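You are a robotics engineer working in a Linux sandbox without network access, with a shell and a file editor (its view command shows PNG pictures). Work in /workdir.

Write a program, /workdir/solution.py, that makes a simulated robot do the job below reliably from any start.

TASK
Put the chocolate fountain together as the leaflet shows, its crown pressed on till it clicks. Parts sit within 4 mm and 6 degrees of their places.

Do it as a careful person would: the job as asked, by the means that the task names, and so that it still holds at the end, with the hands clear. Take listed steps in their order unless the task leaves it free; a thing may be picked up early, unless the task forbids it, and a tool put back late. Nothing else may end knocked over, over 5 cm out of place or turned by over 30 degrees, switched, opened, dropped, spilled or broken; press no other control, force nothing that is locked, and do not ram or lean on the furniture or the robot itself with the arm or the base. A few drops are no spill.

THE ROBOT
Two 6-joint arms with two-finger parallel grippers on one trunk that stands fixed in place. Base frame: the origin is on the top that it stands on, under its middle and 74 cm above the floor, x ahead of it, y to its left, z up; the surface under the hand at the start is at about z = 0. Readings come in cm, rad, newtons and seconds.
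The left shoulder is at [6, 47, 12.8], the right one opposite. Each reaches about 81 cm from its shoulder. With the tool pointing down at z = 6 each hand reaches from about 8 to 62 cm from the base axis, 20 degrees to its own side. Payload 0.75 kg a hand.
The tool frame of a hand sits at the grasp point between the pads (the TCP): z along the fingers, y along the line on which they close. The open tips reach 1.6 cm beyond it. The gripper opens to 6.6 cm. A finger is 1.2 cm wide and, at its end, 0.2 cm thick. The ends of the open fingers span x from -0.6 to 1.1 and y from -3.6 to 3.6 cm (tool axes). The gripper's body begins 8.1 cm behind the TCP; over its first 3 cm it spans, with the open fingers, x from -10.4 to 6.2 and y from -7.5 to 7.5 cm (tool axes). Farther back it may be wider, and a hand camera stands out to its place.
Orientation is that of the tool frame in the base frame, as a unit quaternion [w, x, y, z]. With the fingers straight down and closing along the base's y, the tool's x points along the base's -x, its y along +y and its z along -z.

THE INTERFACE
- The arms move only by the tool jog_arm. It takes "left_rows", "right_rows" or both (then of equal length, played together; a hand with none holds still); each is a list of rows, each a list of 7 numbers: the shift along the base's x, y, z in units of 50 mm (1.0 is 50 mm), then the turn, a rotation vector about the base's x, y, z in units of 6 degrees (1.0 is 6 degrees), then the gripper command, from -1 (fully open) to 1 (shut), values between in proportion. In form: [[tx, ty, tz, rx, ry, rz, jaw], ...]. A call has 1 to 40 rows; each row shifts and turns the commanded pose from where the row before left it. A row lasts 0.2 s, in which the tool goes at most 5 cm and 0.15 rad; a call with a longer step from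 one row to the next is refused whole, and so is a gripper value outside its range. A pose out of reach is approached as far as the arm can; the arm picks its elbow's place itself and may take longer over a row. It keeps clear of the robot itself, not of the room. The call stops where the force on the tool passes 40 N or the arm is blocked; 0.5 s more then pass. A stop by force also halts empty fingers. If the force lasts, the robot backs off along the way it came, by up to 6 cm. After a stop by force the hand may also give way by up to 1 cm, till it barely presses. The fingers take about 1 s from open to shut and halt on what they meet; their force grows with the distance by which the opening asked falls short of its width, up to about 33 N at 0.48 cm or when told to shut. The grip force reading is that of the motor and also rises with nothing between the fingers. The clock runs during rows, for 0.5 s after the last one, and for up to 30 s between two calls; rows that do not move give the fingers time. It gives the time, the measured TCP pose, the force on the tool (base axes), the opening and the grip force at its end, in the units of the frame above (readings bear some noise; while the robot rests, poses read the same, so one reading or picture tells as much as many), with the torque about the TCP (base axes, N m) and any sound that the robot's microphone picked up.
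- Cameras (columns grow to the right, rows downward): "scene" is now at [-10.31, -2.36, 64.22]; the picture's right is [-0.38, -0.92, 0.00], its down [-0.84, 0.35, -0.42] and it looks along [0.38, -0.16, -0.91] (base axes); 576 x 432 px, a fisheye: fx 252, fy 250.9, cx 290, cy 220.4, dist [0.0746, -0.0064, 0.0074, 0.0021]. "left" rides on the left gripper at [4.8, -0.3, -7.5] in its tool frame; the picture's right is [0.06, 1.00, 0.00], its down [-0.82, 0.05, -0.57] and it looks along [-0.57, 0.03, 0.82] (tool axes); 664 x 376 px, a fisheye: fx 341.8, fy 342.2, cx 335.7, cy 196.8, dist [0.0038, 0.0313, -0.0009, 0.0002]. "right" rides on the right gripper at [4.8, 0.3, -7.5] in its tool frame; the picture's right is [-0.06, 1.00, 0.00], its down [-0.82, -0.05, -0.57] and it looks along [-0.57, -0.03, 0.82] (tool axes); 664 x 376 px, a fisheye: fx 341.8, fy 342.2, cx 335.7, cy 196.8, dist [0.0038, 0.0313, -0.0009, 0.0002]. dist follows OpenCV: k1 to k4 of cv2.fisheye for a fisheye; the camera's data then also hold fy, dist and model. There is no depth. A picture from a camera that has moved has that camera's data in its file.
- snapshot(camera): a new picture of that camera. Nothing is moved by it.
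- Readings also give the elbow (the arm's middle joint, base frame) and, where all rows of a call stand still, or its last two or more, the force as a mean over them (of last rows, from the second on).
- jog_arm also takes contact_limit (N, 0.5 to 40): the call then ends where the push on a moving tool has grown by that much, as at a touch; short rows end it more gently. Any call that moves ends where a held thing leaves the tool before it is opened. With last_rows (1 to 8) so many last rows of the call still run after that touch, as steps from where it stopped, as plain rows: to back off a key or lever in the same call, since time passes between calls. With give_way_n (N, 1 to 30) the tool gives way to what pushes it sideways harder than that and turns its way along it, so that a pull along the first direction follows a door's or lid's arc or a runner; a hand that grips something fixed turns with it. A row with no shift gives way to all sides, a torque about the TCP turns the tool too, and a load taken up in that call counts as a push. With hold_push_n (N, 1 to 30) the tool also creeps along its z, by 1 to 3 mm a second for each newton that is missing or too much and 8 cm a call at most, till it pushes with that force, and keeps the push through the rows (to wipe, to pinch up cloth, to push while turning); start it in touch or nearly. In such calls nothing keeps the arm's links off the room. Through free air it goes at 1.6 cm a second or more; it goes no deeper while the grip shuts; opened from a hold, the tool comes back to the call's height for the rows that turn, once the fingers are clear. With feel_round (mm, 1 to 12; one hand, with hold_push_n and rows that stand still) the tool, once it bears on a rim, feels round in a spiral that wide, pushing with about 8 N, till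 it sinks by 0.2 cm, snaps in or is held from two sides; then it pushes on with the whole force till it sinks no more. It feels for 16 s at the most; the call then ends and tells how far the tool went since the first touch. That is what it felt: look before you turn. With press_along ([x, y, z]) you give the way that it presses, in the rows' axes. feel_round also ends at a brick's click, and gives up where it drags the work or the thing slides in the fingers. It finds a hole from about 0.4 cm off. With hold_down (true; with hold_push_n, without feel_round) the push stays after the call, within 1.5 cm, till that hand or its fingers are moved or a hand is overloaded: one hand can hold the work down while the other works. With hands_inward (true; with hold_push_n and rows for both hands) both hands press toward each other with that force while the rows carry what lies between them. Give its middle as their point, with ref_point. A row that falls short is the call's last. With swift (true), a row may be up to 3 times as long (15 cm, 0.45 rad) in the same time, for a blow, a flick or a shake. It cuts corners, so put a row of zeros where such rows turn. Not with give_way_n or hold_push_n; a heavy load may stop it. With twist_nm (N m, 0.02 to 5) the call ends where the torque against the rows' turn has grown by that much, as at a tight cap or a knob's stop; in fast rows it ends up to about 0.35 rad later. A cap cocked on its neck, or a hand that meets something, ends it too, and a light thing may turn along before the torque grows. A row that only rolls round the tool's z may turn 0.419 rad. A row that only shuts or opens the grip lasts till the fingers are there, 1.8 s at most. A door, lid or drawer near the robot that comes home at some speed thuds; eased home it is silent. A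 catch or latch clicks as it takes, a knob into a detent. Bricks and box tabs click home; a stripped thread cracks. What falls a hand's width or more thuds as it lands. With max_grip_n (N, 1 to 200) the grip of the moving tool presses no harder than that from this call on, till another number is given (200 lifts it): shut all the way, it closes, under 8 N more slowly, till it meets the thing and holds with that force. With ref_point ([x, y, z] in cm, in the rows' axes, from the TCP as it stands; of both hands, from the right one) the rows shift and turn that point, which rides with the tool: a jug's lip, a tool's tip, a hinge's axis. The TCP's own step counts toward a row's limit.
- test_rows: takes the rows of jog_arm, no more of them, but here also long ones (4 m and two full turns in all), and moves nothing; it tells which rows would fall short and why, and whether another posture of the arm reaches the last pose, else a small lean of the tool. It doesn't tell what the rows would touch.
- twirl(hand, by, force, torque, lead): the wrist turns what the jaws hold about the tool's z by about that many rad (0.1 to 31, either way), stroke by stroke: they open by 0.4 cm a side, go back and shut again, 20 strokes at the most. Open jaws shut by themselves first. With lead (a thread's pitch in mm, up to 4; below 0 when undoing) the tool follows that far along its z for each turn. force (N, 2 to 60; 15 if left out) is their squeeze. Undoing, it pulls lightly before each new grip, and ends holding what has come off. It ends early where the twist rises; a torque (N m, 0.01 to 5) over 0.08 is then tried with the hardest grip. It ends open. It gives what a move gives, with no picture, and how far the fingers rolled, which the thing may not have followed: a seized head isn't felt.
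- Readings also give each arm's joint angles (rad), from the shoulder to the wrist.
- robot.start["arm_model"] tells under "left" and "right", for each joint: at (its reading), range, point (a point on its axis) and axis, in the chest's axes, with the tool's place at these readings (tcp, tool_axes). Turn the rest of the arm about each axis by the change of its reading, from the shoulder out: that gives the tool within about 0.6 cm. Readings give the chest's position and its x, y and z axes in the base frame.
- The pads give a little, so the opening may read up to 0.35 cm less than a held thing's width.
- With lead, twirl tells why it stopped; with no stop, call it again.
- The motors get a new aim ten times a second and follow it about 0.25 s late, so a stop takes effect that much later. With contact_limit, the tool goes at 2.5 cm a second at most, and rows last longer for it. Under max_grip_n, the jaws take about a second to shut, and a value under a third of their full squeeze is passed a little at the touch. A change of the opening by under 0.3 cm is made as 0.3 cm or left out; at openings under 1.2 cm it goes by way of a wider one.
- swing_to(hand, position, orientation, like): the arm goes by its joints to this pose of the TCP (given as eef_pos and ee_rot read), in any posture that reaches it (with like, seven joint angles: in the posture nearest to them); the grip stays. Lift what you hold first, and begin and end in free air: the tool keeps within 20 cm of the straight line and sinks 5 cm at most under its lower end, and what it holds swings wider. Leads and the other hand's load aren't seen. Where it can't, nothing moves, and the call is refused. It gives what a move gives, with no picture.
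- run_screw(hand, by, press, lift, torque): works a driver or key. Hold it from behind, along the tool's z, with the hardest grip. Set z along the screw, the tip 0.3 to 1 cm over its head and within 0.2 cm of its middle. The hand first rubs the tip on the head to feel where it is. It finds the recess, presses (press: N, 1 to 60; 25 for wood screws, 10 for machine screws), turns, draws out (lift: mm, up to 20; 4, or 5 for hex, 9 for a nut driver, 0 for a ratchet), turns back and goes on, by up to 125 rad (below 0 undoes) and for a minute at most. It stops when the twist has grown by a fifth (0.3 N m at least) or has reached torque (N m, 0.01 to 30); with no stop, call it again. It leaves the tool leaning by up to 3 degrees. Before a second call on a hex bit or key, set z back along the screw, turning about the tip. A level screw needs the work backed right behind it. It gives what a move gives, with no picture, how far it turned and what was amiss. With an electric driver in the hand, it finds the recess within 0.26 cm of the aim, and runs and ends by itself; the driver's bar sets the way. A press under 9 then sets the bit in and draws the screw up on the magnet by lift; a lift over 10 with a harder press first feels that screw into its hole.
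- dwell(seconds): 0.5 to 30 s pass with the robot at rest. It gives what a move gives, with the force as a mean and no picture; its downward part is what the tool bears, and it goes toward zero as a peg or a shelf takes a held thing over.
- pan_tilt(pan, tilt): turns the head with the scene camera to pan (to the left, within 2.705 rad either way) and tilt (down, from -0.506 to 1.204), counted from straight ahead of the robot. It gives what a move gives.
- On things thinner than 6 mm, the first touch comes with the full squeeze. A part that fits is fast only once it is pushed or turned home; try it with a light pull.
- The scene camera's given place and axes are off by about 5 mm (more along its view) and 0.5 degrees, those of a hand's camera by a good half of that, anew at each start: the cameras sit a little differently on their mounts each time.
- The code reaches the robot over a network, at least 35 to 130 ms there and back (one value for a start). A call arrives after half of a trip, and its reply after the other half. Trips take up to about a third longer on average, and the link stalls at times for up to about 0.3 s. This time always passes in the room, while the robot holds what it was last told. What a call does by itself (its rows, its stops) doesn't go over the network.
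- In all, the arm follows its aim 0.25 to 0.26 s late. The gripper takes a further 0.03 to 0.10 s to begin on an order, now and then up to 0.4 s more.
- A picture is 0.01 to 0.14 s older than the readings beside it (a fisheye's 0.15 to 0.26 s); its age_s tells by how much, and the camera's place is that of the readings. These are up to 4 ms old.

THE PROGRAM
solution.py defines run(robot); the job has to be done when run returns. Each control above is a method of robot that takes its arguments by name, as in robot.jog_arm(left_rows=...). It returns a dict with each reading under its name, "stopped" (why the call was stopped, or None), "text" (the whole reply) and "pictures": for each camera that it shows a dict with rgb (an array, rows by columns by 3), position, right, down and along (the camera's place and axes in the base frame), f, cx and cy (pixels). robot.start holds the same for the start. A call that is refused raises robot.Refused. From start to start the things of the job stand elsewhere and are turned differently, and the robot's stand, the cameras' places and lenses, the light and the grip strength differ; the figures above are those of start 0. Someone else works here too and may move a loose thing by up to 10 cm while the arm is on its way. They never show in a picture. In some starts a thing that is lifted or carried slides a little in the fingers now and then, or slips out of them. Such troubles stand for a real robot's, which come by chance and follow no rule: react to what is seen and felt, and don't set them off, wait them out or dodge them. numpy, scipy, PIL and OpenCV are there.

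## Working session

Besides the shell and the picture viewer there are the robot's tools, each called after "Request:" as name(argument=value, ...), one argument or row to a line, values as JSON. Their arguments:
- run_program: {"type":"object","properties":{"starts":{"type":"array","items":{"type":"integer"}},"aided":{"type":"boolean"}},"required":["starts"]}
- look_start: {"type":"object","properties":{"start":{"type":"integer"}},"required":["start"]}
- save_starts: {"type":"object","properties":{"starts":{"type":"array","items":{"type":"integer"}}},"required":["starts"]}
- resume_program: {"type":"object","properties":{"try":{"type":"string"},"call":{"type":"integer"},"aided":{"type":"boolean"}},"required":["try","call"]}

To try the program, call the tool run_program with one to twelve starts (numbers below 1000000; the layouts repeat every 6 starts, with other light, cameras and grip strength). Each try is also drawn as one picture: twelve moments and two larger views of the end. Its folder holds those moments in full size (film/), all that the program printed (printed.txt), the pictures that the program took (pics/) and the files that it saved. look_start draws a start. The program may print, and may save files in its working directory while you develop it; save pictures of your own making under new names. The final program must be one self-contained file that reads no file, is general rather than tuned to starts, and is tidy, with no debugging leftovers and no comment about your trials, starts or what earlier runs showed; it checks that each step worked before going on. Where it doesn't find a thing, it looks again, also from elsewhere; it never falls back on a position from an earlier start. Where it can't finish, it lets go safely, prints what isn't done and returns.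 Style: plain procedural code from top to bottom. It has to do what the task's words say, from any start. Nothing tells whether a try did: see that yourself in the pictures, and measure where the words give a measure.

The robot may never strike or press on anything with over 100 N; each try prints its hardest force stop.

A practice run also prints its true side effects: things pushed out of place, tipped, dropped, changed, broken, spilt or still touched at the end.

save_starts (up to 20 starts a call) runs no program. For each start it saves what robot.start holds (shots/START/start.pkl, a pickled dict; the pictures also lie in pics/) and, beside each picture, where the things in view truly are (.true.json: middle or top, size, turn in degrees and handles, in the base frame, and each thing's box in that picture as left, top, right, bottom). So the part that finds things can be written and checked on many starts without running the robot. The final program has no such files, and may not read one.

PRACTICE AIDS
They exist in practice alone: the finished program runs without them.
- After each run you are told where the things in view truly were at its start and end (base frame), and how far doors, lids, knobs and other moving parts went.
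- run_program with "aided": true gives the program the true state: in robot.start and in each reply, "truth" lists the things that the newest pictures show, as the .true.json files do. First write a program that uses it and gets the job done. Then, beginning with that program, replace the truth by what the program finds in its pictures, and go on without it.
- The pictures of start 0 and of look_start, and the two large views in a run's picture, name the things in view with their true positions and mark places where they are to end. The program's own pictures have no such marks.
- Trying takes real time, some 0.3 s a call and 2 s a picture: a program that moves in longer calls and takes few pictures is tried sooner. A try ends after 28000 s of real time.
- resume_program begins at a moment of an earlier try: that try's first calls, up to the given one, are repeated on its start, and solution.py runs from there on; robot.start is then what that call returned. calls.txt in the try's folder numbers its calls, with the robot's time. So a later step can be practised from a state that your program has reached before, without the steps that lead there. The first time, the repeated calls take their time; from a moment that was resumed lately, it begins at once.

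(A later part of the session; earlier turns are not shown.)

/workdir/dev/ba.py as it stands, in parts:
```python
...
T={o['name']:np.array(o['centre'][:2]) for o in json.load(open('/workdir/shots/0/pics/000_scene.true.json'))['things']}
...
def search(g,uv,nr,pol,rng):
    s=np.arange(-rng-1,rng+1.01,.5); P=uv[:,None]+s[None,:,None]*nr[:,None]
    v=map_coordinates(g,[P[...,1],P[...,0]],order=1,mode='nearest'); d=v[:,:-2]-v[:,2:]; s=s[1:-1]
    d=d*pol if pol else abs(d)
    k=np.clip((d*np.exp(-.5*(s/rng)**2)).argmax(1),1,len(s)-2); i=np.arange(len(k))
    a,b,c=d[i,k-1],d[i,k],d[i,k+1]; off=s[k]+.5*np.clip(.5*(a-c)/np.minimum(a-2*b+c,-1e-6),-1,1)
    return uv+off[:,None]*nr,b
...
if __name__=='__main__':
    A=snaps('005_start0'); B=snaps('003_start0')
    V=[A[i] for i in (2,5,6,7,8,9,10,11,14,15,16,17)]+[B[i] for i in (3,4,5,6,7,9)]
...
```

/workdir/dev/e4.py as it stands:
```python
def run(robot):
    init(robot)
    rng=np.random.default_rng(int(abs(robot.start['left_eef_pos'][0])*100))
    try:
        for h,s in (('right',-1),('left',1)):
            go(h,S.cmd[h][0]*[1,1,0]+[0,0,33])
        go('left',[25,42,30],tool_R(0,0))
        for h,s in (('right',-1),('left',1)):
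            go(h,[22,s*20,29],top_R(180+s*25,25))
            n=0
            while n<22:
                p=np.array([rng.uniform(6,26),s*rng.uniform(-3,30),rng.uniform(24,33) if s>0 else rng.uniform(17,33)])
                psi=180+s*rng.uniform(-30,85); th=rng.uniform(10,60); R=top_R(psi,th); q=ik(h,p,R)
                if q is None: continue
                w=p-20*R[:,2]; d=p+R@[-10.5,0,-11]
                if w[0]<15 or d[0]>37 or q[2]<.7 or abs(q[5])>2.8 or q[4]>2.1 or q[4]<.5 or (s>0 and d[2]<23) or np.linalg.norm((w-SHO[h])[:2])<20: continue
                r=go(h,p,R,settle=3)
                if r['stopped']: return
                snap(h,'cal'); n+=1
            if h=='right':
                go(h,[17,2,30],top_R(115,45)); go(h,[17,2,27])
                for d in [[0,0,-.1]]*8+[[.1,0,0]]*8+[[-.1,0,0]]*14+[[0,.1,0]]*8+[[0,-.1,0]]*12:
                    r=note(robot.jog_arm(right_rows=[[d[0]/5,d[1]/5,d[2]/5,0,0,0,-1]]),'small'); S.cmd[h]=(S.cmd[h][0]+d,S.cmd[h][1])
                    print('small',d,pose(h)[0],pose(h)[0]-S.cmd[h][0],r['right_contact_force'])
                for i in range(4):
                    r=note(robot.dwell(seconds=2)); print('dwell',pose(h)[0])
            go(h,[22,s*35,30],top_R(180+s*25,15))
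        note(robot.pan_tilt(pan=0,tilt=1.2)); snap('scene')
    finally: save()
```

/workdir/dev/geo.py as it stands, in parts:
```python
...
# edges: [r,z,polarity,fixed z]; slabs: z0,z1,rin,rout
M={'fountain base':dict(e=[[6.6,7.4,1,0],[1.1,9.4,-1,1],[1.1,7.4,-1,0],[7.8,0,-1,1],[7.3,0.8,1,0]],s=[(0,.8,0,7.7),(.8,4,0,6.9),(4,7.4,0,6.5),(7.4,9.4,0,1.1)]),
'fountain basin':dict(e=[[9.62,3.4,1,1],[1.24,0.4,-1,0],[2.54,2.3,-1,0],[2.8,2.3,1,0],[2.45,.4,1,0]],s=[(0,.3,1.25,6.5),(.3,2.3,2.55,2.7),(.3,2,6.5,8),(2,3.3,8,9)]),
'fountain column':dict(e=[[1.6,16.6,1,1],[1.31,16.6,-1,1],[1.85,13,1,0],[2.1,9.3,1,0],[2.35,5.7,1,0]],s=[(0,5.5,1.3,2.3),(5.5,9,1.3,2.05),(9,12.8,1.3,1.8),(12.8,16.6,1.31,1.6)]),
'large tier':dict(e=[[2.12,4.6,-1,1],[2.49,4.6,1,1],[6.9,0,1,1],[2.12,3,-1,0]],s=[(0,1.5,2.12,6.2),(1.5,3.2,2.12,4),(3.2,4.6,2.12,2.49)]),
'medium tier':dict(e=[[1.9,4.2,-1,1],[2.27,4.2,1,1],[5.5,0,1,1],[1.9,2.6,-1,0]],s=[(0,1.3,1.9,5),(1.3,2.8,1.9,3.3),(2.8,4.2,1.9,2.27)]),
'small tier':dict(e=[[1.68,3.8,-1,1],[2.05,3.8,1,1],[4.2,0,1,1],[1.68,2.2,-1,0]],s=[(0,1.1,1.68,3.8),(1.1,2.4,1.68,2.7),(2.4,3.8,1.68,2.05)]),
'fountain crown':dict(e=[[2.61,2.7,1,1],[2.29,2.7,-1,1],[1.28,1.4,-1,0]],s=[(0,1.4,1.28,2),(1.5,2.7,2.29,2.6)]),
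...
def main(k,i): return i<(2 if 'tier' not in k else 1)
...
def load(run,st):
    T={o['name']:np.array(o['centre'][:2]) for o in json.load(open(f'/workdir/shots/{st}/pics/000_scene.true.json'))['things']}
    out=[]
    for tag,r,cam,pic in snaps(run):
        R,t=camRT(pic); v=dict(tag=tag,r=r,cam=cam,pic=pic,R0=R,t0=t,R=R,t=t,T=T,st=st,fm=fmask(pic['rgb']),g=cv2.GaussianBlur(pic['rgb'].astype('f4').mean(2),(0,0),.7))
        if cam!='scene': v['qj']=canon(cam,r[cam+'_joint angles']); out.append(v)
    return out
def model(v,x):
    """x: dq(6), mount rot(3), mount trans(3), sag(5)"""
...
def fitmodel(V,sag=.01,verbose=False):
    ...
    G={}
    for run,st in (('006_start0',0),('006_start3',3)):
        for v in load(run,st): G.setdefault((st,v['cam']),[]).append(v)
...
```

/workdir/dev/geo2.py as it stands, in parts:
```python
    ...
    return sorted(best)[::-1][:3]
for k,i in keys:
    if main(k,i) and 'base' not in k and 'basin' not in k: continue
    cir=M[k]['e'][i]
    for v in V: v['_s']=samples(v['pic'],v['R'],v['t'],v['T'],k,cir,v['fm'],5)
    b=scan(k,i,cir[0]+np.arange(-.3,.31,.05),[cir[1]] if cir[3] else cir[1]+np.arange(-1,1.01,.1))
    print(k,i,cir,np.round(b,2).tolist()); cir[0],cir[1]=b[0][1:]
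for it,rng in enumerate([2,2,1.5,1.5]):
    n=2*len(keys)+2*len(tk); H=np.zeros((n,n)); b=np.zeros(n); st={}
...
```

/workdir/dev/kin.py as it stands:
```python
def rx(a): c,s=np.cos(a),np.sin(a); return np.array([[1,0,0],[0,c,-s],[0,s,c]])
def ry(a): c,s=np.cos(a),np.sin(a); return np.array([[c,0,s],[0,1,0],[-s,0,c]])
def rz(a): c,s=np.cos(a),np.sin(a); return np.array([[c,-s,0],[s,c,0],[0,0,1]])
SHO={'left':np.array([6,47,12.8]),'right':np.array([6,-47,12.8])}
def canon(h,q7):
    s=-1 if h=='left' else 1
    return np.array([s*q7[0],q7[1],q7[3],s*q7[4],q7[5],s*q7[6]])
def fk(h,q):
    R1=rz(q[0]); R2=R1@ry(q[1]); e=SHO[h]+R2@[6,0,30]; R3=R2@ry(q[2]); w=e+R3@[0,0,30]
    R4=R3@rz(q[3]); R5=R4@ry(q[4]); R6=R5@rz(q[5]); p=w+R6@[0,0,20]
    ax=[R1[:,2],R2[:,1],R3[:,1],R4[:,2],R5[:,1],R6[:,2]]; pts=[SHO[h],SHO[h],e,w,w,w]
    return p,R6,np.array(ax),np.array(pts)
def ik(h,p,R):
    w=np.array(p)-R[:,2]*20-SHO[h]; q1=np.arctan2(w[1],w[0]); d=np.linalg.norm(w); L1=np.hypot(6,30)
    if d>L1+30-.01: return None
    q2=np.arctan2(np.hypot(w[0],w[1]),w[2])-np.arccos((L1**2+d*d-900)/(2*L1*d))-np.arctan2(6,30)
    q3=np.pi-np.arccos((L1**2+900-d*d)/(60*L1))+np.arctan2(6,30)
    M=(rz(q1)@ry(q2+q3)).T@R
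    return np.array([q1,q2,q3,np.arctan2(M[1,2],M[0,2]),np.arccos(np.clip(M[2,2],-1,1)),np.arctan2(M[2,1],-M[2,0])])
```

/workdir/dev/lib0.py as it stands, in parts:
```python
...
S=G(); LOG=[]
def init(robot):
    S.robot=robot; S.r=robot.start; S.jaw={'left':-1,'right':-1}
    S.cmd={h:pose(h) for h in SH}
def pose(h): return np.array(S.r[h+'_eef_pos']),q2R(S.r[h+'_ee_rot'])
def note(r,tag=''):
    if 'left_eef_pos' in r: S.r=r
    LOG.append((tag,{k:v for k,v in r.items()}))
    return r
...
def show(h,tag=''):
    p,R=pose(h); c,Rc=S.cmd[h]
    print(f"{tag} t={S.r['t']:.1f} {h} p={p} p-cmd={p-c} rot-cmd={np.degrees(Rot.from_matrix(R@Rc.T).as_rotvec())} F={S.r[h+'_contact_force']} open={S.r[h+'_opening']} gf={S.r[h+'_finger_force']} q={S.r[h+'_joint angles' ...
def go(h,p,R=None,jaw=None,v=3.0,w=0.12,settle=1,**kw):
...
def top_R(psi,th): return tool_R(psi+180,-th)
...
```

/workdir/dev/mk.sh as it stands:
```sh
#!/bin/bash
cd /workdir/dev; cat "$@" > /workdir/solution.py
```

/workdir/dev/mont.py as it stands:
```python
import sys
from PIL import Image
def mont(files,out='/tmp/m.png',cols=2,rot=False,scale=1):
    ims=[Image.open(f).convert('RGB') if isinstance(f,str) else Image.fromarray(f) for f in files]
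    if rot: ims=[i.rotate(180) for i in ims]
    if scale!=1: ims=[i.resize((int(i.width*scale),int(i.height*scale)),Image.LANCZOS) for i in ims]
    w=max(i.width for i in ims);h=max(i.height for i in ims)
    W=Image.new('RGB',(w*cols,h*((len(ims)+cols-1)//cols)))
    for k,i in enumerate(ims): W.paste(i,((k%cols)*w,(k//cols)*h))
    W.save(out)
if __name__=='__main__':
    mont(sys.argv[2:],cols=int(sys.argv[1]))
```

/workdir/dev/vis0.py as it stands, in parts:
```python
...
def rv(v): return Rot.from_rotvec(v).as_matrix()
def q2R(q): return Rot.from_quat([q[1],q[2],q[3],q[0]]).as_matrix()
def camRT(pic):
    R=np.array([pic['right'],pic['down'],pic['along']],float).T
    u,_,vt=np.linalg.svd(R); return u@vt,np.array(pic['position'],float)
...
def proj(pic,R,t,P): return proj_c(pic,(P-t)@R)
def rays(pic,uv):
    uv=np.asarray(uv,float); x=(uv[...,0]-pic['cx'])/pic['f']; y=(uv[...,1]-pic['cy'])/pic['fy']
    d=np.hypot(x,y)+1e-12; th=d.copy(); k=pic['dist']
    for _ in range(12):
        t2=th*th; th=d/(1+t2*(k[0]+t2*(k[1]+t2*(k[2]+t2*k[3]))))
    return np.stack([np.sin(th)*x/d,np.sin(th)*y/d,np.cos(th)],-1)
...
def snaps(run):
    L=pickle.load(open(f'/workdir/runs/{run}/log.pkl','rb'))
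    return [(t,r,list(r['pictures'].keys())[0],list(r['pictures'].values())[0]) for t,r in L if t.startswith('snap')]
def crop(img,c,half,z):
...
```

```bash
cd /workdir/dev; python3 - <<'EOF'
s=open('geo.py').read()
s=s.replace("e=[[6.6,7.4,1,0],[1.1,9.4,-1,1],[1.1,7.4,-1,0],[7.8,0,-1,1],[7.3,0.8,1,0]],s=[(0,.8,0,7.7),(.8,4,0,6.9),(4,7.4,0,6.5),(7.4,9.4,0,1.1)]","e=[[6.6,7.0,1,0],[1.2,9.4,-1,1],[1.2,7.0,-1,0],[7.9,0,-1,1],[7.6,1.0,1,0]],s=[(0,.8,0,7.7),(.8,4,0,6.9),(4,7.0,0,6.5),(7.0,9.4,0,1.2)]")
s=s.replace("[1.85,13,1,0],[2.1,9.3,1,0],[2.35,5.7,1,0]],s=[(0,5.5,1.3,2.3),(5.5,9,1.3,2.05),(9,12.8,1.3,1.8),(12.8,16.6,1.31,1.6)]","[1.85,13.4,1,0],[2.1,9.9,1,0],[2.35,6.1,1,0]],s=[(0,5.9,1.3,2.3),(5.9,9.6,1.3,2.05),(9.6,13.1,1.3,1.8),(13.1,16.6,1.31,1.6)]")
s=s.replace(",[6.9,0,1,1],[2.12,3,-1,0]",",[6.7,.5,1,0],[2.12,3,-1,0]").replace(",[5.5,0,1,1],[1.9,2.6,-1,0]",",[5.3,.5,1,0],[1.9,2.6,-1,0]").replace(",[4.2,0,1,1],[1.68,2.2,-1,0]",",[4.,.5,1,0],[1.68,2.2,-1,0]")
open('geo.py','w').write(s)
s=open('geo2.py').read()
s=s.replace("    if main(k,i) and 'base' not in k and 'basin' not in k: continue\n","    if main(k,i) or 'base' in k and i<3 or ('tier' in k and i==3): continue\n").replace("for k,i in keys:\n    r=np","for k,i in [a for a in keys if a in st]:\n    r=np").replace("enumerate([2,2,1.5,1.5])","enumerate([3,2,2,1.5,1.5,1.5])")
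s=s.replace("    print(k,i,cir,np.round(b,2).tolist()); cir","    cir")
open('geo2.py','w').write(s)
EOF
time python3 geo2.py
```

```text
fountain base 0 [6.62 7.02 1.   0.  ] n 5305 inl 1.0 mad 0.11
fountain base 1 [ 1.19  9.4  -1.    1.  ] n 1053 inl 0.68 mad 0.18
fountain base 2 [ 1.17  7.01 -1.    0.  ] n 631 inl 0.97 mad 0.15
fountain base 3 [ 8.01  0.   -1.    1.  ] n 2016 inl 0.2 mad 1.0
fountain base 4 [7.62 0.84 1.   0.  ] n 1540 inl 0.28 mad 0.51
fountain basin 0 [9.64 3.4  1.   1.  ] n 3695 inl 0.95 mad 0.12
fountain basin 1 [ 1.22  0.42 -1.    0.  ] n 613 inl 0.97 mad 0.11
fountain basin 2 [ 2.52  2.36 -1.    0.  ] n 1454 inl 0.71 mad 0.37
fountain basin 3 [2.81 2.37 1.   0.  ] n 842 inl 0.48 mad 0.17
fountain basin 4 [2.38 0.43 1.   0.  ] n 689 inl 0.73 mad 0.23
fountain column 0 [ 1.59 16.6   1.    1.  ] n 954 inl 0.87 mad 0.24
fountain column 1 [ 1.29 16.6  -1.    1.  ] n 794 inl 0.84 mad 0.28
fountain column 2 [ 1.86 13.33  1.    0.  ] n 786 inl 0.64 mad 0.24
fountain column 3 [2.12 9.92 1.   0.  ] n 923 inl 0.64 mad 0.24
fountain column 4 [2.37 6.1  1.   0.  ] n 1063 inl 0.76 mad 0.24
large tier 0 [ 2.11  4.6  -1.    1.  ] n 1034 inl 0.99 mad 0.14
large tier 1 [2.51 4.6  1.   1.  ] n 858 inl 0.65 mad 0.17
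large tier 2 [6.18 0.61 1.   0.  ] n 1234 inl 0.25 mad 1.0
medium tier 0 [ 1.85  4.2  -1.    1.  ] n 1454 inl 1.0 mad 0.12
medium tier 1 [2.27 4.2  1.   1.  ] n 1591 inl 0.73 mad 0.22
medium tier 2 [5.01 0.4  1.   0.  ] n 1376 inl 0.32 mad 0.93
small tier 0 [ 1.6  3.8 -1.   1. ] n 645 inl 0.98 mad 0.17
small tier 1 [2.02 3.8  1.   1.  ] n 763 inl 0.84 mad 0.21
fountain crown 0 [2.62 2.7  1.   1.  ] n 2574 inl 1.0 mad 0.13
fountain crown 1 [ 2.27  2.7  -1.    1.  ] n 1856 inl 0.78 mad 0.22
fountain crown 2 [ 1.25  1.41 -1.    0.  ] n 1160 inl 0.99 mad 0.15
[[0.01, 0.03], [-0.0, 0.0], [-0.01, 0.0], [0.02, 0.02], [0.01, -0.01], [-0.01, 0.01], [-0.02, -0.05], [0.0, 0.0], [0.01, -0.0], [-0.03, 0.03], [0.0, -0.03], [-0.01, -0.01], [0.01, -0.0], [-0.01, 0.0], [0.02, 0.01], [0.0, 0.0]]
(0, 'right') [-2.2 -0.5 -0.1  4.8  1.4  0.   0.1 -0.1 -0. ] [-0.08 -0.18 -0.12] [-0. -0. -0. -0.  0.] 
   rms [0.18 0.41 0.07 0.27 0.12 0.04 0.09] mad [0.11 0.12 0.04 0.12 0.05 0.03 0.06]
(0, 'right') [-2.2 -0.4  0.4  4.8  1.4  0.   0.1 -0.1 -0. ] [-0.08 -0.18 -0.12] [-0.   -0.12 -0.02 -0.21 -0.  ] 
   rms [0.19 0.39 0.06 0.27 0.11 0.04 0.09] mad [0.13 0.12 0.03 0.12 0.05 0.03 0.06]
(0, 'left') [ 2.8 -0.  -0.4 -6.2  2.2  1.4  0.2 -0.   0. ] [-0.61  0.07 -0.11] [ 0. -0. -0. -0. -0.] 
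   rms [0.16 0.12 0.12 0.18 0.1  0.04 0.08] mad [0.09 0.09 0.04 0.16 0.06 0.04 0.06]
(0, 'left') [ 2.8 -0.   0.2 -6.2  2.1  1.4  0.2  0.   0. ] [-0.61  0.07 -0.11] [ 0.   -0.16 -0.05 -0.11 -0.  ] 
   rms [0.16 0.12 0.12 0.18 0.1  0.04 0.08] mad [0.09 0.09 0.04 0.16 0.06 0.04 0.06]
(3, 'right') [-0.4 -0.6  0.4  2.7 -1.6 -0.4 -0.1 -0.1 -0. ] [-0.15 -0.24  0.19] [ 0. -0.  0. -0.  0.] 
   rms [0.18 0.18 0.13 0.11 0.1  0.1  0.09] mad [0.09 0.12 0.06 0.09 0.06 0.08 0.06]
(3, 'right') [-0.4 -0.8  1.3  2.8 -1.5 -0.4 -0.1 -0.   0. ] [-0.15 -0.21  0.21] [ 0.03 -0.23  0.33  0.02  0.  ] 
   rms [0.22 0.18 0.13 0.1  0.1  0.07 0.09] mad [0.16 0.12 0.07 0.07 0.07 0.05 0.06]
(3, 'left') [ 0.4 -0.4  0.3 -1.5 -0.8  1.   0.2  0.   0.1] [ 0.06 -0.26 -0.23] [ 0.  0.  0. -0.  0.] 
   rms [0.12 0.09 0.06 0.06 0.03 0.07 0.05] mad [0.06 0.07 0.03 0.05 0.03 0.02 0.05]
(3, 'left') [ 0.4 -0.4 -0.1 -1.5 -0.8  1.   0.2  0.   0.1] [ 0.06 -0.26 -0.22] [ 0.    0.09  0.09 -0.09  0.  ] 
   rms [0.12 0.09 0.06 0.06 0.03 0.07 0.05] mad [0.06 0.07 0.03 0.04 0.02 0.02 0.05]
real	0m57.274s
user	1m11.136s
sys	0m0.320s
```

```bash
cd /workdir/dev; cat > fing.py <<'EOF'
from vis0 import *
from ba import search
from mont import mont
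D=[]
for i in range(20):
    d=pickle.load(open(f'/workdir/shots/{i}/start.pkl','rb'))
    for h in ('left','right'): D.append(dict(id=(i,h),pic=d['pictures'][h],r=d,h=h))
A=snaps('005_start0')
for i in (2,4,15,16): D.append(dict(id=(0,'right'),pic=A[i][3],r=A[i][1],h='right'))
NOM={}
for h in ('left','right'):
    Rs=[];ts=[]
    for v in D:
        if v['h']==h:
            R,t=camRT(v['pic']); Rt=q2R(v['r'][h+'_ee_rot']); Rs.append(Rt.T@R); ts.append(Rt.T@(t-v['r'][h+'_eef_pos']))
    NOM[h]=(Rot.from_matrix(Rs).mean().as_matrix(),np.mean(ts,0)); print(h,NOM[h][1],np.std(ts,0),np.degrees(Rot.from_matrix(NOM[h][0]).as_rotvec()),np.degrees(np.std(Rot.from_matrix(Rs).as_rotvec(),0)))
for v in D: v['o']=v['r'][v['h']+'_opening']/2; v['g']=cv2.GaussianBlur(v['pic']['rgb'].astype('f4').mean(2),(0,0),.7)
print([v['o'] for v in D[-6:]])
R,t=NOM['right']; pic=D[1]['pic']; F=[]
for uv,y in (((500,375),3.6),((444,150),3.3),((446,124),3.4),((590,186),4.8)):
    d=R@rays(pic,uv); F.append(t+d*(y-t[1])/d[1]-[0,3.3,0])
F=np.array(F); print(F)
ids=sorted({v['id'] for v in D}); X={i:np.zeros(6) for i in ids}
U=[np.linspace(.03,.97,30),np.linspace(.25,.75,5),np.linspace(.05,.95,25)]
def pts(v,F,x,eps=0):
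    R,t=NOM[v['h']]; out=[]
    for s in (-1,1):
        for k in range(3): out.append(((F[k]+(U[k][:,None]+eps)*(F[k+1]-F[k]))+[0,v['o'],0])*[1,s,1])
    return proj(v['pic'],R@rv(x[:3]),t+x[3:],np.concatenate(out))
for it,rng in enumerate([16,12,9,6,4,3,2,2,2]):
    H=np.zeros((12,12));b=np.zeros(12); rr=[]
    for i in ids:
        Hv=np.zeros((18,18));bv=np.zeros(18)
        for v in D:
            if v['id']!=i: continue
            uv=pts(v,F,X[i]); tg=pts(v,F,X[i],.01)-uv; nr=np.stack([tg[:,1],-tg[:,0]],1)*np.repeat([-1,1],60)[:,None]; nr/=np.linalg.norm(nr,axis=1)[:,None]
            e,s=search(v['g'],uv,nr,-1,rng); ok=(s>8)&(uv[:,1]<370)
            f=lambda z:((pts(v,F+z[6:].reshape(4,3),X[i]+z[:6])-e)*nr).sum(1)[ok]
            r=f(np.zeros(18)); J=np.stack([(f(1e-5*e_)-r)/1e-5 for e_ in np.eye(18)],1); w=1/(1+(r/(rng/3))**2)
            Hv+=J.T@(J*w[:,None]); bv+=J.T@(w*r); rr.append(r)
        pw=np.array([1/.004]*3+[1/.2]*3)**2; Hv[:6,:6]+=np.diag(pw); bv[:6]+=pw*X[i]
        K=np.linalg.solve(Hv[:6,:6],np.c_[Hv[:6,6:],bv[:6]]); H+=Hv[6:,6:]-Hv[6:,:6]@K[:,:-1]; b+=bv[6:]-Hv[6:,:6]@K[:,-1]; X[i]=(X[i],K)
    dx=-np.linalg.solve(H+np.eye(12)*100,b); F=F+dx.reshape(4,3)
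    for i in ids: x,K=X[i]; X[i]=x-K[:,-1]-K[:,:-1]@dx
    print(np.median(abs(np.concatenate(rr))).round(2),end=' ')
print(F); XX=np.array(list(X.values())); print(XX.mean(0),np.degrees(XX[:,:3].std(0)),XX[:,3:].std(0))
for i in ((0,'left'),(0,'right'),(3,'left'),(3,'right')): print(i,np.degrees(X[i][:3]),X[i][3:])
ims=[]
for v in (D[0],D[7],D[-4],D[-3]):
    im=v['pic']['rgb'].copy()
    for u in pts(v,F,X[v['id']]): cv2.circle(im,tuple(np.round(u).astype(int)),1,(0,255,0),-1)
    ims.append(im)
mont(ims)
EOF
python3 fing.py
```

```text
left [ 4.75  -0.276 -7.569] [0.053 0.039 0.021] [-28.059 -26.479  83.613] [0.055 0.074 0.066]
right [ 4.771  0.299 -7.57 ] [0.061 0.061 0.014] [-26.854 -28.552  90.221] [0.066 0.071 0.059]
[3.3, 3.3, 0.0, 1.645, 3.305, 3.305]
[[-2.489  0.3   -4.572]
 [ 0.014  0.     1.395]
 [ 0.716  0.1    1.756]
 [ 1.686  1.5   -3.228]]
5.51 0.66 0.2 0.15 0.13 0.13 0.12 0.12 0.12 [[-2.255  0.488 -4.678]
 [-0.13  -0.079  1.478]
 [ 0.796  0.003  1.696]
 [ 1.763  2.008 -3.057]]
[-0.     0.001 -0.    -0.    -0.055  0.001] [0.136 0.151 0.204] [0.256 0.149 0.3  ]
(0, 'left') [ 0.11   0.102 -0.087] [-0.497 -0.225  0.083]
(0, 'right') [-0.116  0.048  0.063] [ 0.022 -0.065  0.026]
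(3, 'left') [ 0.155  0.201 -0.059] [ 0.061 -0.289 -0.114]
(3, 'right') [-0.199 -0.273  0.06 ] [-0.316 -0.144  0.381]
```

View /tmp/m.png

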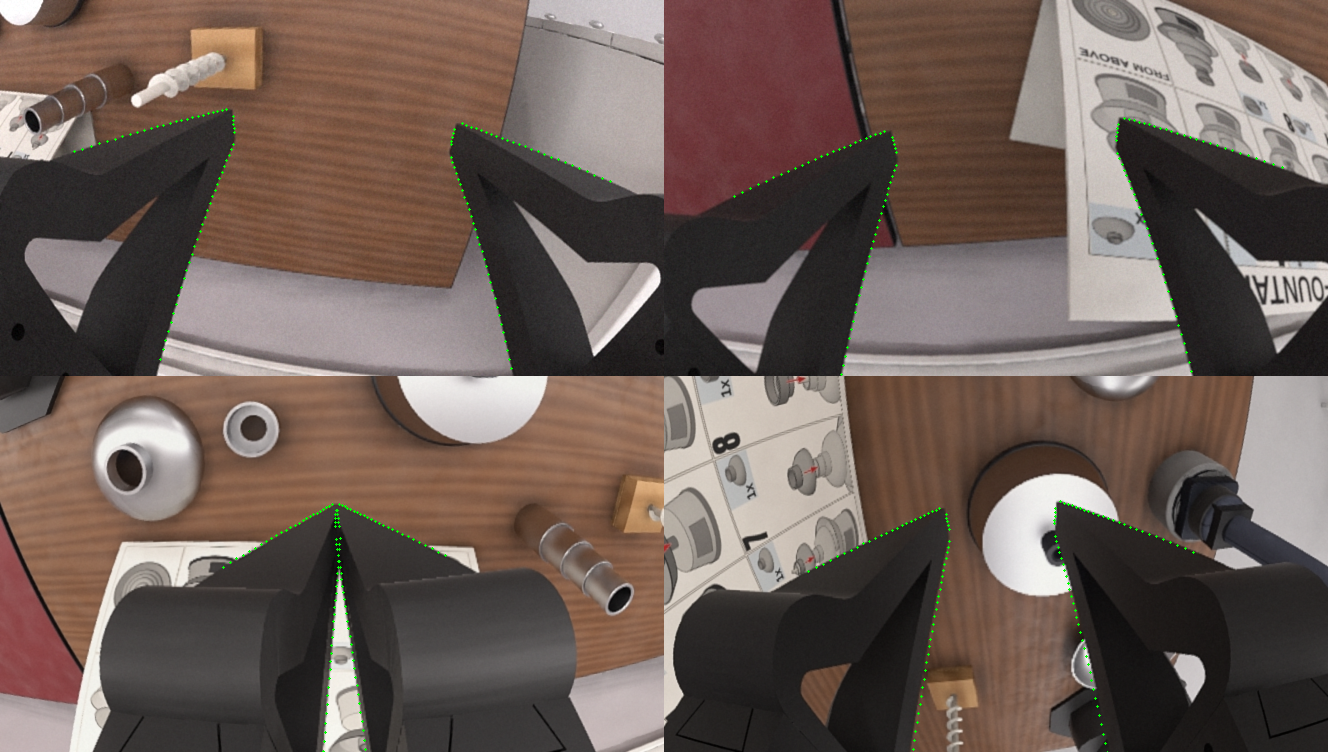

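```bash
cd /workdir/dev; cat > fr.py <<'EOF'
from vis0 import *
import re
exec(open('kin.py').read())
import matplotlib; matplotlib.use('Agg'); import matplotlib.pyplot as plt
fig,ax=plt.subplots(2,6,figsize=(18,6))
for run in ('006_start0','006_start3'):
    L=[r for t,r in pickle.load(open(f'/workdir/runs/{run}/log.pkl','rb')) if t=='go']
    lines=[l for l in open(f'/workdir/runs/{run}/printed.txt') if l.startswith('go')]
    last={}; D={'left':[],'right':[]}
    for r,l in zip(L,lines):
        h=l.split()[2]; g=lambda k:np.array(re.search(k+r'=\[(.*?)\]',l).group(1).split(),float)
        p=np.array(r[h+'_eef_pos']);R=q2R(r[h+'_ee_rot']); q=ik(h,p,R); qc=ik(h,p-g('p-cmd'),rv(-np.radians(g('rot-cmd')))@R)
        if h in last: D[h].append(np.r_[q-qc,qc-last[h],qc])
        last[h]=qc
    for h,d in D.items():
        d=np.array(d)
        for j in range(6):
            ax[0,j].plot(d[:,6+j],np.degrees(d[:,j]),'.'); ax[1,j].scatter(d[:,12+j],np.degrees(d[:,j]),c=np.where(d[:,6+j]>0,'r','b'),s=8)
plt.tight_layout(); plt.savefig('/tmp/m.png',dpi=80)
# backlash of joint 1 in the true pose
from geo import *
G,_=pickle.load(open('G2.pkl','rb'))
for key,W in G.items():
    x=fitmodel(W,.0001); out=[]
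    for a,v in zip(W,W[1:]):
        R,t=model(v,x); rad=(t-SHO[key[1]])[:2]; pt=v['t']+v['R'][:,2]*25-t-R[:,2]*25
        out.append((np.sign(v['qj'][0]-a['qj'][0]),np.degrees((rad[0]*pt[1]-rad[1]*pt[0])/(rad@rad))))
    out=np.array(out); print(key,out[out[:,0]>0,1].round(2),out[out[:,0]<0,1].round(2))
EOF
python3 fr.py
```

```text
Traceback (most recent call last):
  File "/workdir/dev/fr.py", line 4, in <module>
    import matplotlib; matplotlib.use('Agg'); import matplotlib.pyplot as plt
    ^^^^^^^^^^^^^^^^^
ModuleNotFoundError: No module named 'matplotlib'
```

View /tmp/m.png

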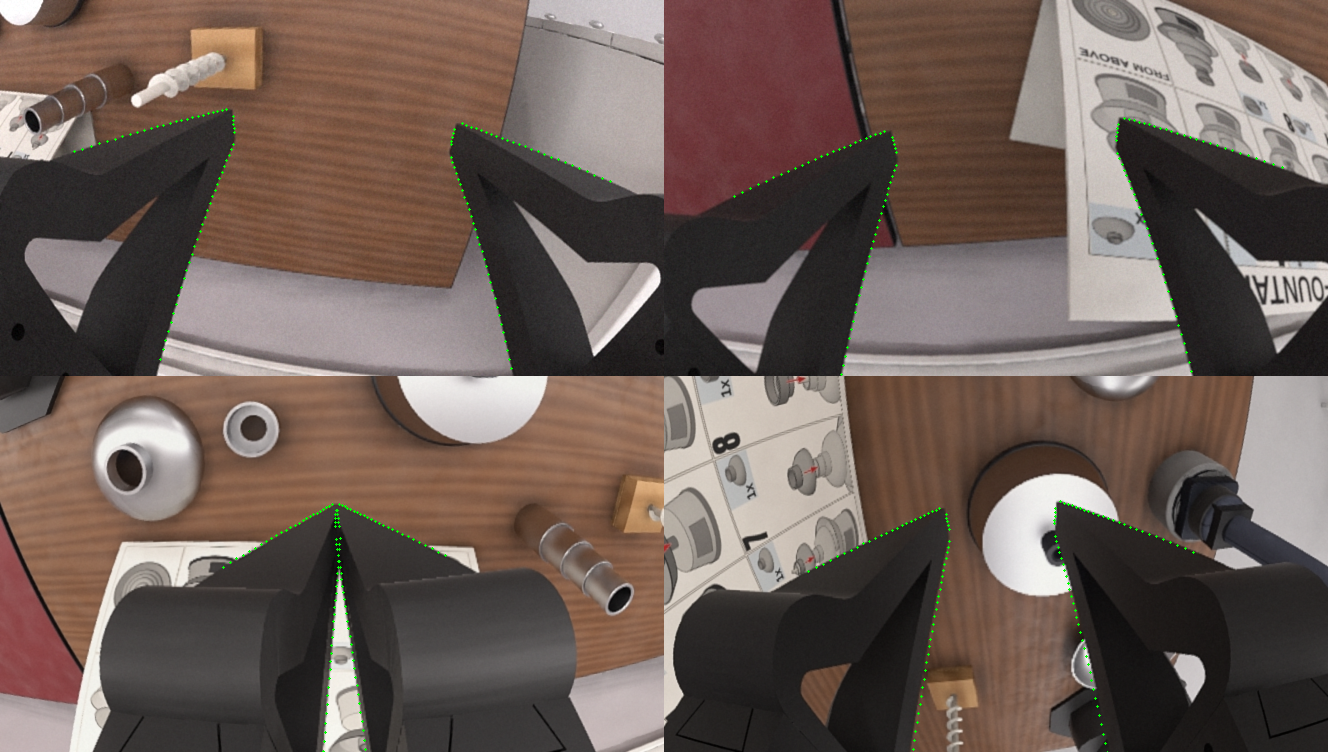

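```bash
cd /workdir/dev; python3 - <<'EOF'
s=open('fr.py').read()
s=s.replace("import matplotlib; matplotlib.use('Agg'); import matplotlib.pyplot as plt\nfig,ax=plt.subplots(2,6,figsize=(18,6))\n","")
s=s.replace("""        for j in range(6):
            ax[0,j].plot(d[:,6+j],np.degrees(d[:,j]),'.'); ax[1,j].scatter(d[:,12+j],np.degrees(d[:,j]),c=np.where(d[:,6+j]>0,'r','b'),s=8)
plt.tight_layout(); plt.savefig('/tmp/m.png',dpi=80)""","""        print(run,h,' | '.join('+%.2f~%.2f -%.2f~%.2f'%(np.degrees(d[d[:,6+j]>.04,j]).mean(),np.degrees(d[d[:,6+j]>.04,j]).std(),np.degrees(d[d[:,6+j]<-.04,j]).mean(),np.degrees(d[d[:,6+j]<-.04,j]).std()) for j in range(6)).replace('+','up ').replace(' -',' dn ').replace('up dn ','up -'))""")
open('fr.py','w').write(s)
EOF
python3 fr.py
```

```text
006_start0 left up -0.83~0.28 dn -0.12~0.14 | up 0.21~0.65 dn 0.69~0.47 | up -0.81~0.33 dn -0.21~0.84 | up 0.68~0.27 dn 0.98~0.23 | up 0.54~0.57 dn 0.83~0.40 | up -1.10~0.34 dn -0.40~0.33
006_start0 right up 0.13~0.25 dn 0.93~0.26 | up -0.33~0.33 dn 0.26~0.69 | up -0.45~0.60 dn 0.73~0.50 | up -1.04~0.42 dn -0.67~0.45 | up -0.25~0.33 dn 0.25~0.63 | up 0.84~0.43 dn 1.40~0.59
006_start3 left up -0.89~0.53 dn -0.19~0.19 | up 0.60~0.51 dn 0.83~0.39 | up -1.52~0.31 dn -1.14~0.45 | up 0.81~0.39 dn 1.43~0.44 | up 0.69~0.65 dn 1.30~0.70 | up -1.47~0.43 dn -1.01~0.67
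006_start3 right up 0.17~0.43 dn 0.33~0.83 | up -0.08~0.63 dn 0.45~0.71 | up -1.47~0.70 dn -0.16~0.69 | up -1.42~0.49 dn -0.19~1.29 | up 0.56~0.91 dn 1.00~0.94 | up 0.80~0.83 dn 1.26~0.93
(0, 'right') [-0.14  0.04 -0.68  0.11  0.32  0.45 -0.17  0.07 -0.16  0.1   0.16  0.19] [-0.14 -0.5  -0.36 -0.27 -0.34 -0.11  0.1  -0.29 -0.05]
(0, 'left') [ 0.12  0.43  0.43 -0.14  0.14 -0.06  0.23  0.48] [ 0.38 -0.04 -0.06 -0.25 -0.22  0.14 -0.13  0.14  0.06 -0.23 -0.15  0.37 -0.27]
(3, 'right') [ 0.05 -0.13 -0.05 -0.13 -0.03  0.26  0.03  0.21  0.1 ] [ 0.02  0.    0.83 -0.25 -0.04 -0.04 -0.01  0.1  -0.05  0.04  0.34  0.31]
(3, 'left') [-0.06  0.03 -0.01  0.03  0.13  0.03 -0.02 -0.   -0.06 -0.01  0.09 -0.01] [-0.02 -0.03  0.    0.01  0.07  0.02  0.06 -0.05 -0.09]
```

```bash
cd /workdir/dev; cat > e5.py <<'EOF'
def jog(h,steps,**kw):
    rows=[[*[float(v) for v in np.array(d[:3])/5],*([float(v) for v in np.array(d[3:])/6] if len(d)>3 else [0,0,0]),-1] for d in steps]
    return note(S.robot.jog_arm(**{h+'_rows':rows},**kw),'jog')
def fmt(v): return '('+' '.join('%5.2f'%x for x in v)+')'
def run(robot):
    init(robot); h='right'; rng=np.random.default_rng(0)
    go(h,[22,-20,32],top_R(150,25)); R=top_R(112,45); go(h,[17,2,30],R); go(h,[17,2,27])
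    def er(T): return np.r_[pose(h)[0]-T,np.degrees(Rot.from_matrix(pose(h)[1]@R.T).as_rotvec())]
    T=np.array([17,2,27.])
    print('cycles in one call')
    for i in range(6):
        jog(h,[[.5,0,.75]]*2+[[0,0,0]]+[[-.25,0,-.375]]*4+[[0,0,0]]); print(fmt(er(T)))
    print('cycles in two calls')
    for i in range(6):
        jog(h,[[.5,0,.75]]*2); jog(h,[[-.25,0,-.375]]*4); print(fmt(er(T)))
    print('big cycles')
    for i in range(5):
        jog(h,[[1,-2,1,3,0,3]]*4); jog(h,[[-1,2,-1,-3,0,-3]]*4); print(fmt(er(T)))
    print('naive')
    for i in range(4):
        T=np.array([17,2,27.])+rng.normal(0,.4,3); out=[]
        for k in range(9):
            jog(h,[-er(T)[:3]*.8]); out.append(np.linalg.norm(er(T)[:2]))
        print(fmt(out),fmt(er(T)))
        e0=er(T); out=[]
        for k in range(4): jog(h,[[0,0,-.25]]); out.append(fmt((er(T)-e0)[:3]))
        print('   descend',*out)
    print('re-approach')
    for i in range(4):
        T=np.array([17,2,27.])+rng.normal(0,.4,3); out=[]
        for k in range(5):
            e=er(T)[:3]; jog(h,[np.array([.5,0,.75])-e/2]*2+[[0,0,0]]+[[-.25,0,-.375]]*4+[[0,0,0]]); out.append(np.linalg.norm(er(T)[:2]))
        print(fmt(out),fmt(er(T)))
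        e0=er(T); out=[]
        for k in range(4): jog(h,[[0,0,-.25]]); out.append(fmt((er(T)-e0)[:3]))
        print('   descend',*out)
    print('dither')
    for i in range(4):
        T=np.array([17,2,27.])+rng.normal(0,.4,3); out=[]
        for k in range(5):
            e=er(T)[:3]; a=np.array([.5,.4,.4]); pts=[np.zeros(3)]+[-e+a*s for s in (1,-.85,.7,-.55,.4,-.25,.1,0)]
            jog(h,np.diff(pts,axis=0)); out.append(np.linalg.norm(er(T)[:2]))
        print(fmt(out),fmt(er(T)))
        e0=er(T); out=[]
        for k in range(4): jog(h,[[0,0,-.25]]); out.append(fmt((er(T)-e0)[:3]))
        print('   descend',*out)
EOF
./mk.sh lib0.py kin.py e5.py
```

```text
(no output)
```

Request:
run_program(
  starts=[1],
  aided=true,
)

```text
start 1: the program ran to its end; ended at 200 s after 155 calls; force stops 0; side effects: none; picture: runs/007_start1/film.png
truly, at the start (base frame, cm): fountain base middle [16.6, 3.5, 4.7], turned -78.0 degrees; fountain basin middle [6.6, 25.0, 1.7], turned -89.0 degrees; fountain column middle [30.8, 14.2, 8.3], turned -115.0 degrees; auger middle [32.2, 25.7, 9.8], turned -73.0 degrees; large tier middle [20.6, -33.8, 2.3], turned -75.0 degrees; medium tier middle [0.4, -18.4, 2.1], turned -94.0 degrees; small tier middle [1.9, -31.4, 1.9], turned -95.0 degrees; fountain crown middle [17.1, -17.0, 1.4], turned -57.0 degrees; leaflet middle [50.5, -18.6, 13.3], turned -105.0 degrees; auger holder middle [32.2, 25.7, 1.4], turned -73.0 degrees
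truly, at the end (base frame, cm): fountain base middle [16.6, 3.5, 4.7], turned -78.0 degrees; fountain basin middle [6.6, 25.0, 1.7], turned -89.0 degrees; fountain column middle [30.8, 14.2, 8.3], turned -115.0 degrees; auger middle [32.2, 25.7, 9.8], turned -73.0 degrees; large tier middle [20.6, -33.8, 2.3], turned -75.0 degrees; medium tier middle [0.4, -18.4, 2.1], turned -94.0 degrees; small tier middle [1.9, -31.4, 1.9], turned -95.0 degrees; fountain crown middle [17.1, -17.0, 1.4], turned -57.0 degrees; auger holder middle [32.2, 25.7, 1.4], turned -73.0 degrees; leaflet middle [50.5, -18.6, 13.3], turned -105.0 degrees
cles in two calls
( 0.51  0.15 -0.97 -2.56  0.05 -0.51)
( 0.55  0.10 -1.10 -2.71  0.02 -0.50)
( 0.40  0.14 -1.09 -2.65  0.11 -0.47)
( 0.59  0.07 -1.09 -2.74  0.05 -0.58)
( 0.46  0.10 -1.16 -2.76  0.13 -0.38)
( 0.54  0.07 -1.13 -2.74  0.05 -0.58)
big cycles
( 0.25 -0.42 -0.77 -2.17 -0.30  0.30)
(-0.07 -0.30 -0.75 -2.24 -0.07  0.12)
(-0.09 -0.38 -0.89 -1.88 -0.06  0.27)
( 0.02 -0.24 -0.98 -2.24  0.06  0.27)
( 0.13 -0.36 -0.90 -1.89  0.00  0.13)
naive
( 0.30  0.07  0.02  0.02  0.02  0.03  0.07  0.10  0.11) (-0.06  0.09  0.06 -2.26 -0.13 -0.17)
   descend ( 0.02  0.04  0.01) ( 0.01  0.01 -0.34) ( 0.01  0.06 -0.48) ( 0.03  0.08 -0.69)
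( 0.22  0.27  0.22  0.05  0.04  0.13  0.12  0.12  0.12) ( 0.12  0.00 -0.17 -2.65  0.13 -0.12)
   descend (-0.03 -0.07 -0.36) ( 0.00 -0.01 -0.42) (-0.02 -0.05 -0.76) (-0.01 -0.05 -1.05)
( 0.61  0.20  0.09  0.04  0.06  0.07  0.09  0.12  0.12) ( 0.10  0.07  0.01 -2.04 -0.15 -0.01)
   descend ( 0.03  0.00 -0.07) ( 0.01 -0.02 -0.51) ( 0.03 -0.03 -0.84) ( 0.06 -0.02 -0.98)
( 0.74  0.23  0.09  0.15  0.15  0.12  0.11  0.09  0.12) (-0.09  0.07  0.10 -2.31 -0.09 -0.05)
   descend ( 0.04  0.05 -0.11) ( 0.00  0.04 -0.43) ( 0.03  0.03 -0.52) (-0.01  0.01 -0.87)
re-approach
( 0.53  0.08  0.06  0.08  0.12) (-0.09 -0.08 -0.15 -2.95  0.19 -0.60)
   descend (-0.04  0.00 -0.19) (-0.02  0.04 -0.27) (-0.04  0.01 -0.53) (-0.08  0.00 -0.84)
( 0.07  0.12  0.06  0.06  0.00) ( 0.00 -0.00  0.03 -2.59  0.07 -0.59)
   descend (-0.02  0.04 -0.20) (-0.06  0.00 -0.51) (-0.11  0.05 -0.65) (-0.17  0.02 -0.96)
( 0.15  0.09  0.11  0.05  0.05) (-0.01  0.05 -0.02 -2.78  0.07 -0.67)
   descend (-0.02 -0.06 -0.15) (-0.02 -0.05 -0.46) (-0.06 -0.04 -0.70) (-0.09 -0.06 -1.01)
( 0.04  0.04  0.04  0.05  0.09) (-0.09  0.04 -0.04 -2.75  0.11 -0.73)
   descend ( 0.01 -0.02 -0.16) (-0.04 -0.05 -0.46) (-0.04 -0.03 -0.69) (-0.07 -0.03 -0.77)
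dither
( 0.20  0.02  0.03  0.04  0.01) (-0.00  0.01 -0.08 -2.66  0.20 -0.26)
   descend ( 0.03  0.05  0.03) ( 0.07  0.04 -0.19) ( 0.05  0.08 -0.40) ( 0.03  0.06 -0.60)
( 0.02  0.04  0.03  0.03  0.03) ( 0.02 -0.03 -0.09 -2.80  0.11 -0.10)
   descend ( 0.04  0.05  0.06) ( 0.06  0.12 -0.06) ( 0.06  0.16 -0.17) ( 0.03  0.16 -0.52)
( 0.08  0.10  0.05  0.05  0.07) (-0.01  0.07 -0.11 -2.63  0.05 -0.32)
   descend ( 0.04  0.06  0.01) ( 0.02  0.05 -0.26) (-0.01  0.03 -0.53) (-0.04  0.00 -0.79)
( 0.29  0.15  0.14  0.20  0.20) ( 0.20  0.01 -0.27 -2.63  0.05 -0.32)
   descend ( 0.01  0.00 -0.14) ( 0.01  0.03 -0.23) ( 0.01  0.03 -0.49) ( 0.01  0.04 -0.69)
```

```bash
cd /workdir/runs; sed -n 4,28p 007_start1/printed.txt
```

```text
cycles in one call
( 0.46  0.10 -0.67 -2.43 -0.03 -0.46)
( 0.56  0.08 -0.70 -2.44 -0.16 -0.60)
( 0.45  0.06 -1.10 -2.74  0.05 -0.58)
( 0.49  0.05 -1.01 -2.73 -0.01 -0.44)
( 0.45  0.12 -0.81 -2.44 -0.16 -0.60)
( 0.50  0.13 -0.92 -2.43 -0.03 -0.46)
cycles in two calls
( 0.51  0.15 -0.97 -2.56  0.05 -0.51)
( 0.55  0.10 -1.10 -2.71  0.02 -0.50)
( 0.40  0.14 -1.09 -2.65  0.11 -0.47)
( 0.59  0.07 -1.09 -2.74  0.05 -0.58)
( 0.46  0.10 -1.16 -2.76  0.13 -0.38)
( 0.54  0.07 -1.13 -2.74  0.05 -0.58)
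big cycles
( 0.25 -0.42 -0.77 -2.17 -0.30  0.30)
(-0.07 -0.30 -0.75 -2.24 -0.07  0.12)
(-0.09 -0.38 -0.89 -1.88 -0.06  0.27)
( 0.02 -0.24 -0.98 -2.24  0.06  0.27)
( 0.13 -0.36 -0.90 -1.89  0.00  0.13)
naive
( 0.30  0.07  0.02  0.02  0.02  0.03  0.07  0.10  0.11) (-0.06  0.09  0.06 -2.26 -0.13 -0.17)
   descend ( 0.02  0.04  0.01) ( 0.01  0.01 -0.34) ( 0.01  0.06 -0.48) ( 0.03  0.08 -0.69)
( 0.22  0.27  0.22  0.05  0.04  0.13  0.12  0.12  0.12) ( 0.12  0.00 -0.17 -2.65  0.13 -0.12)
   descend (-0.03 -0.07 -0.36) ( 0.00 -0.01 -0.42) (-0.02 -0.05 -0.76) (-0.01 -0.05 -1.05)
```

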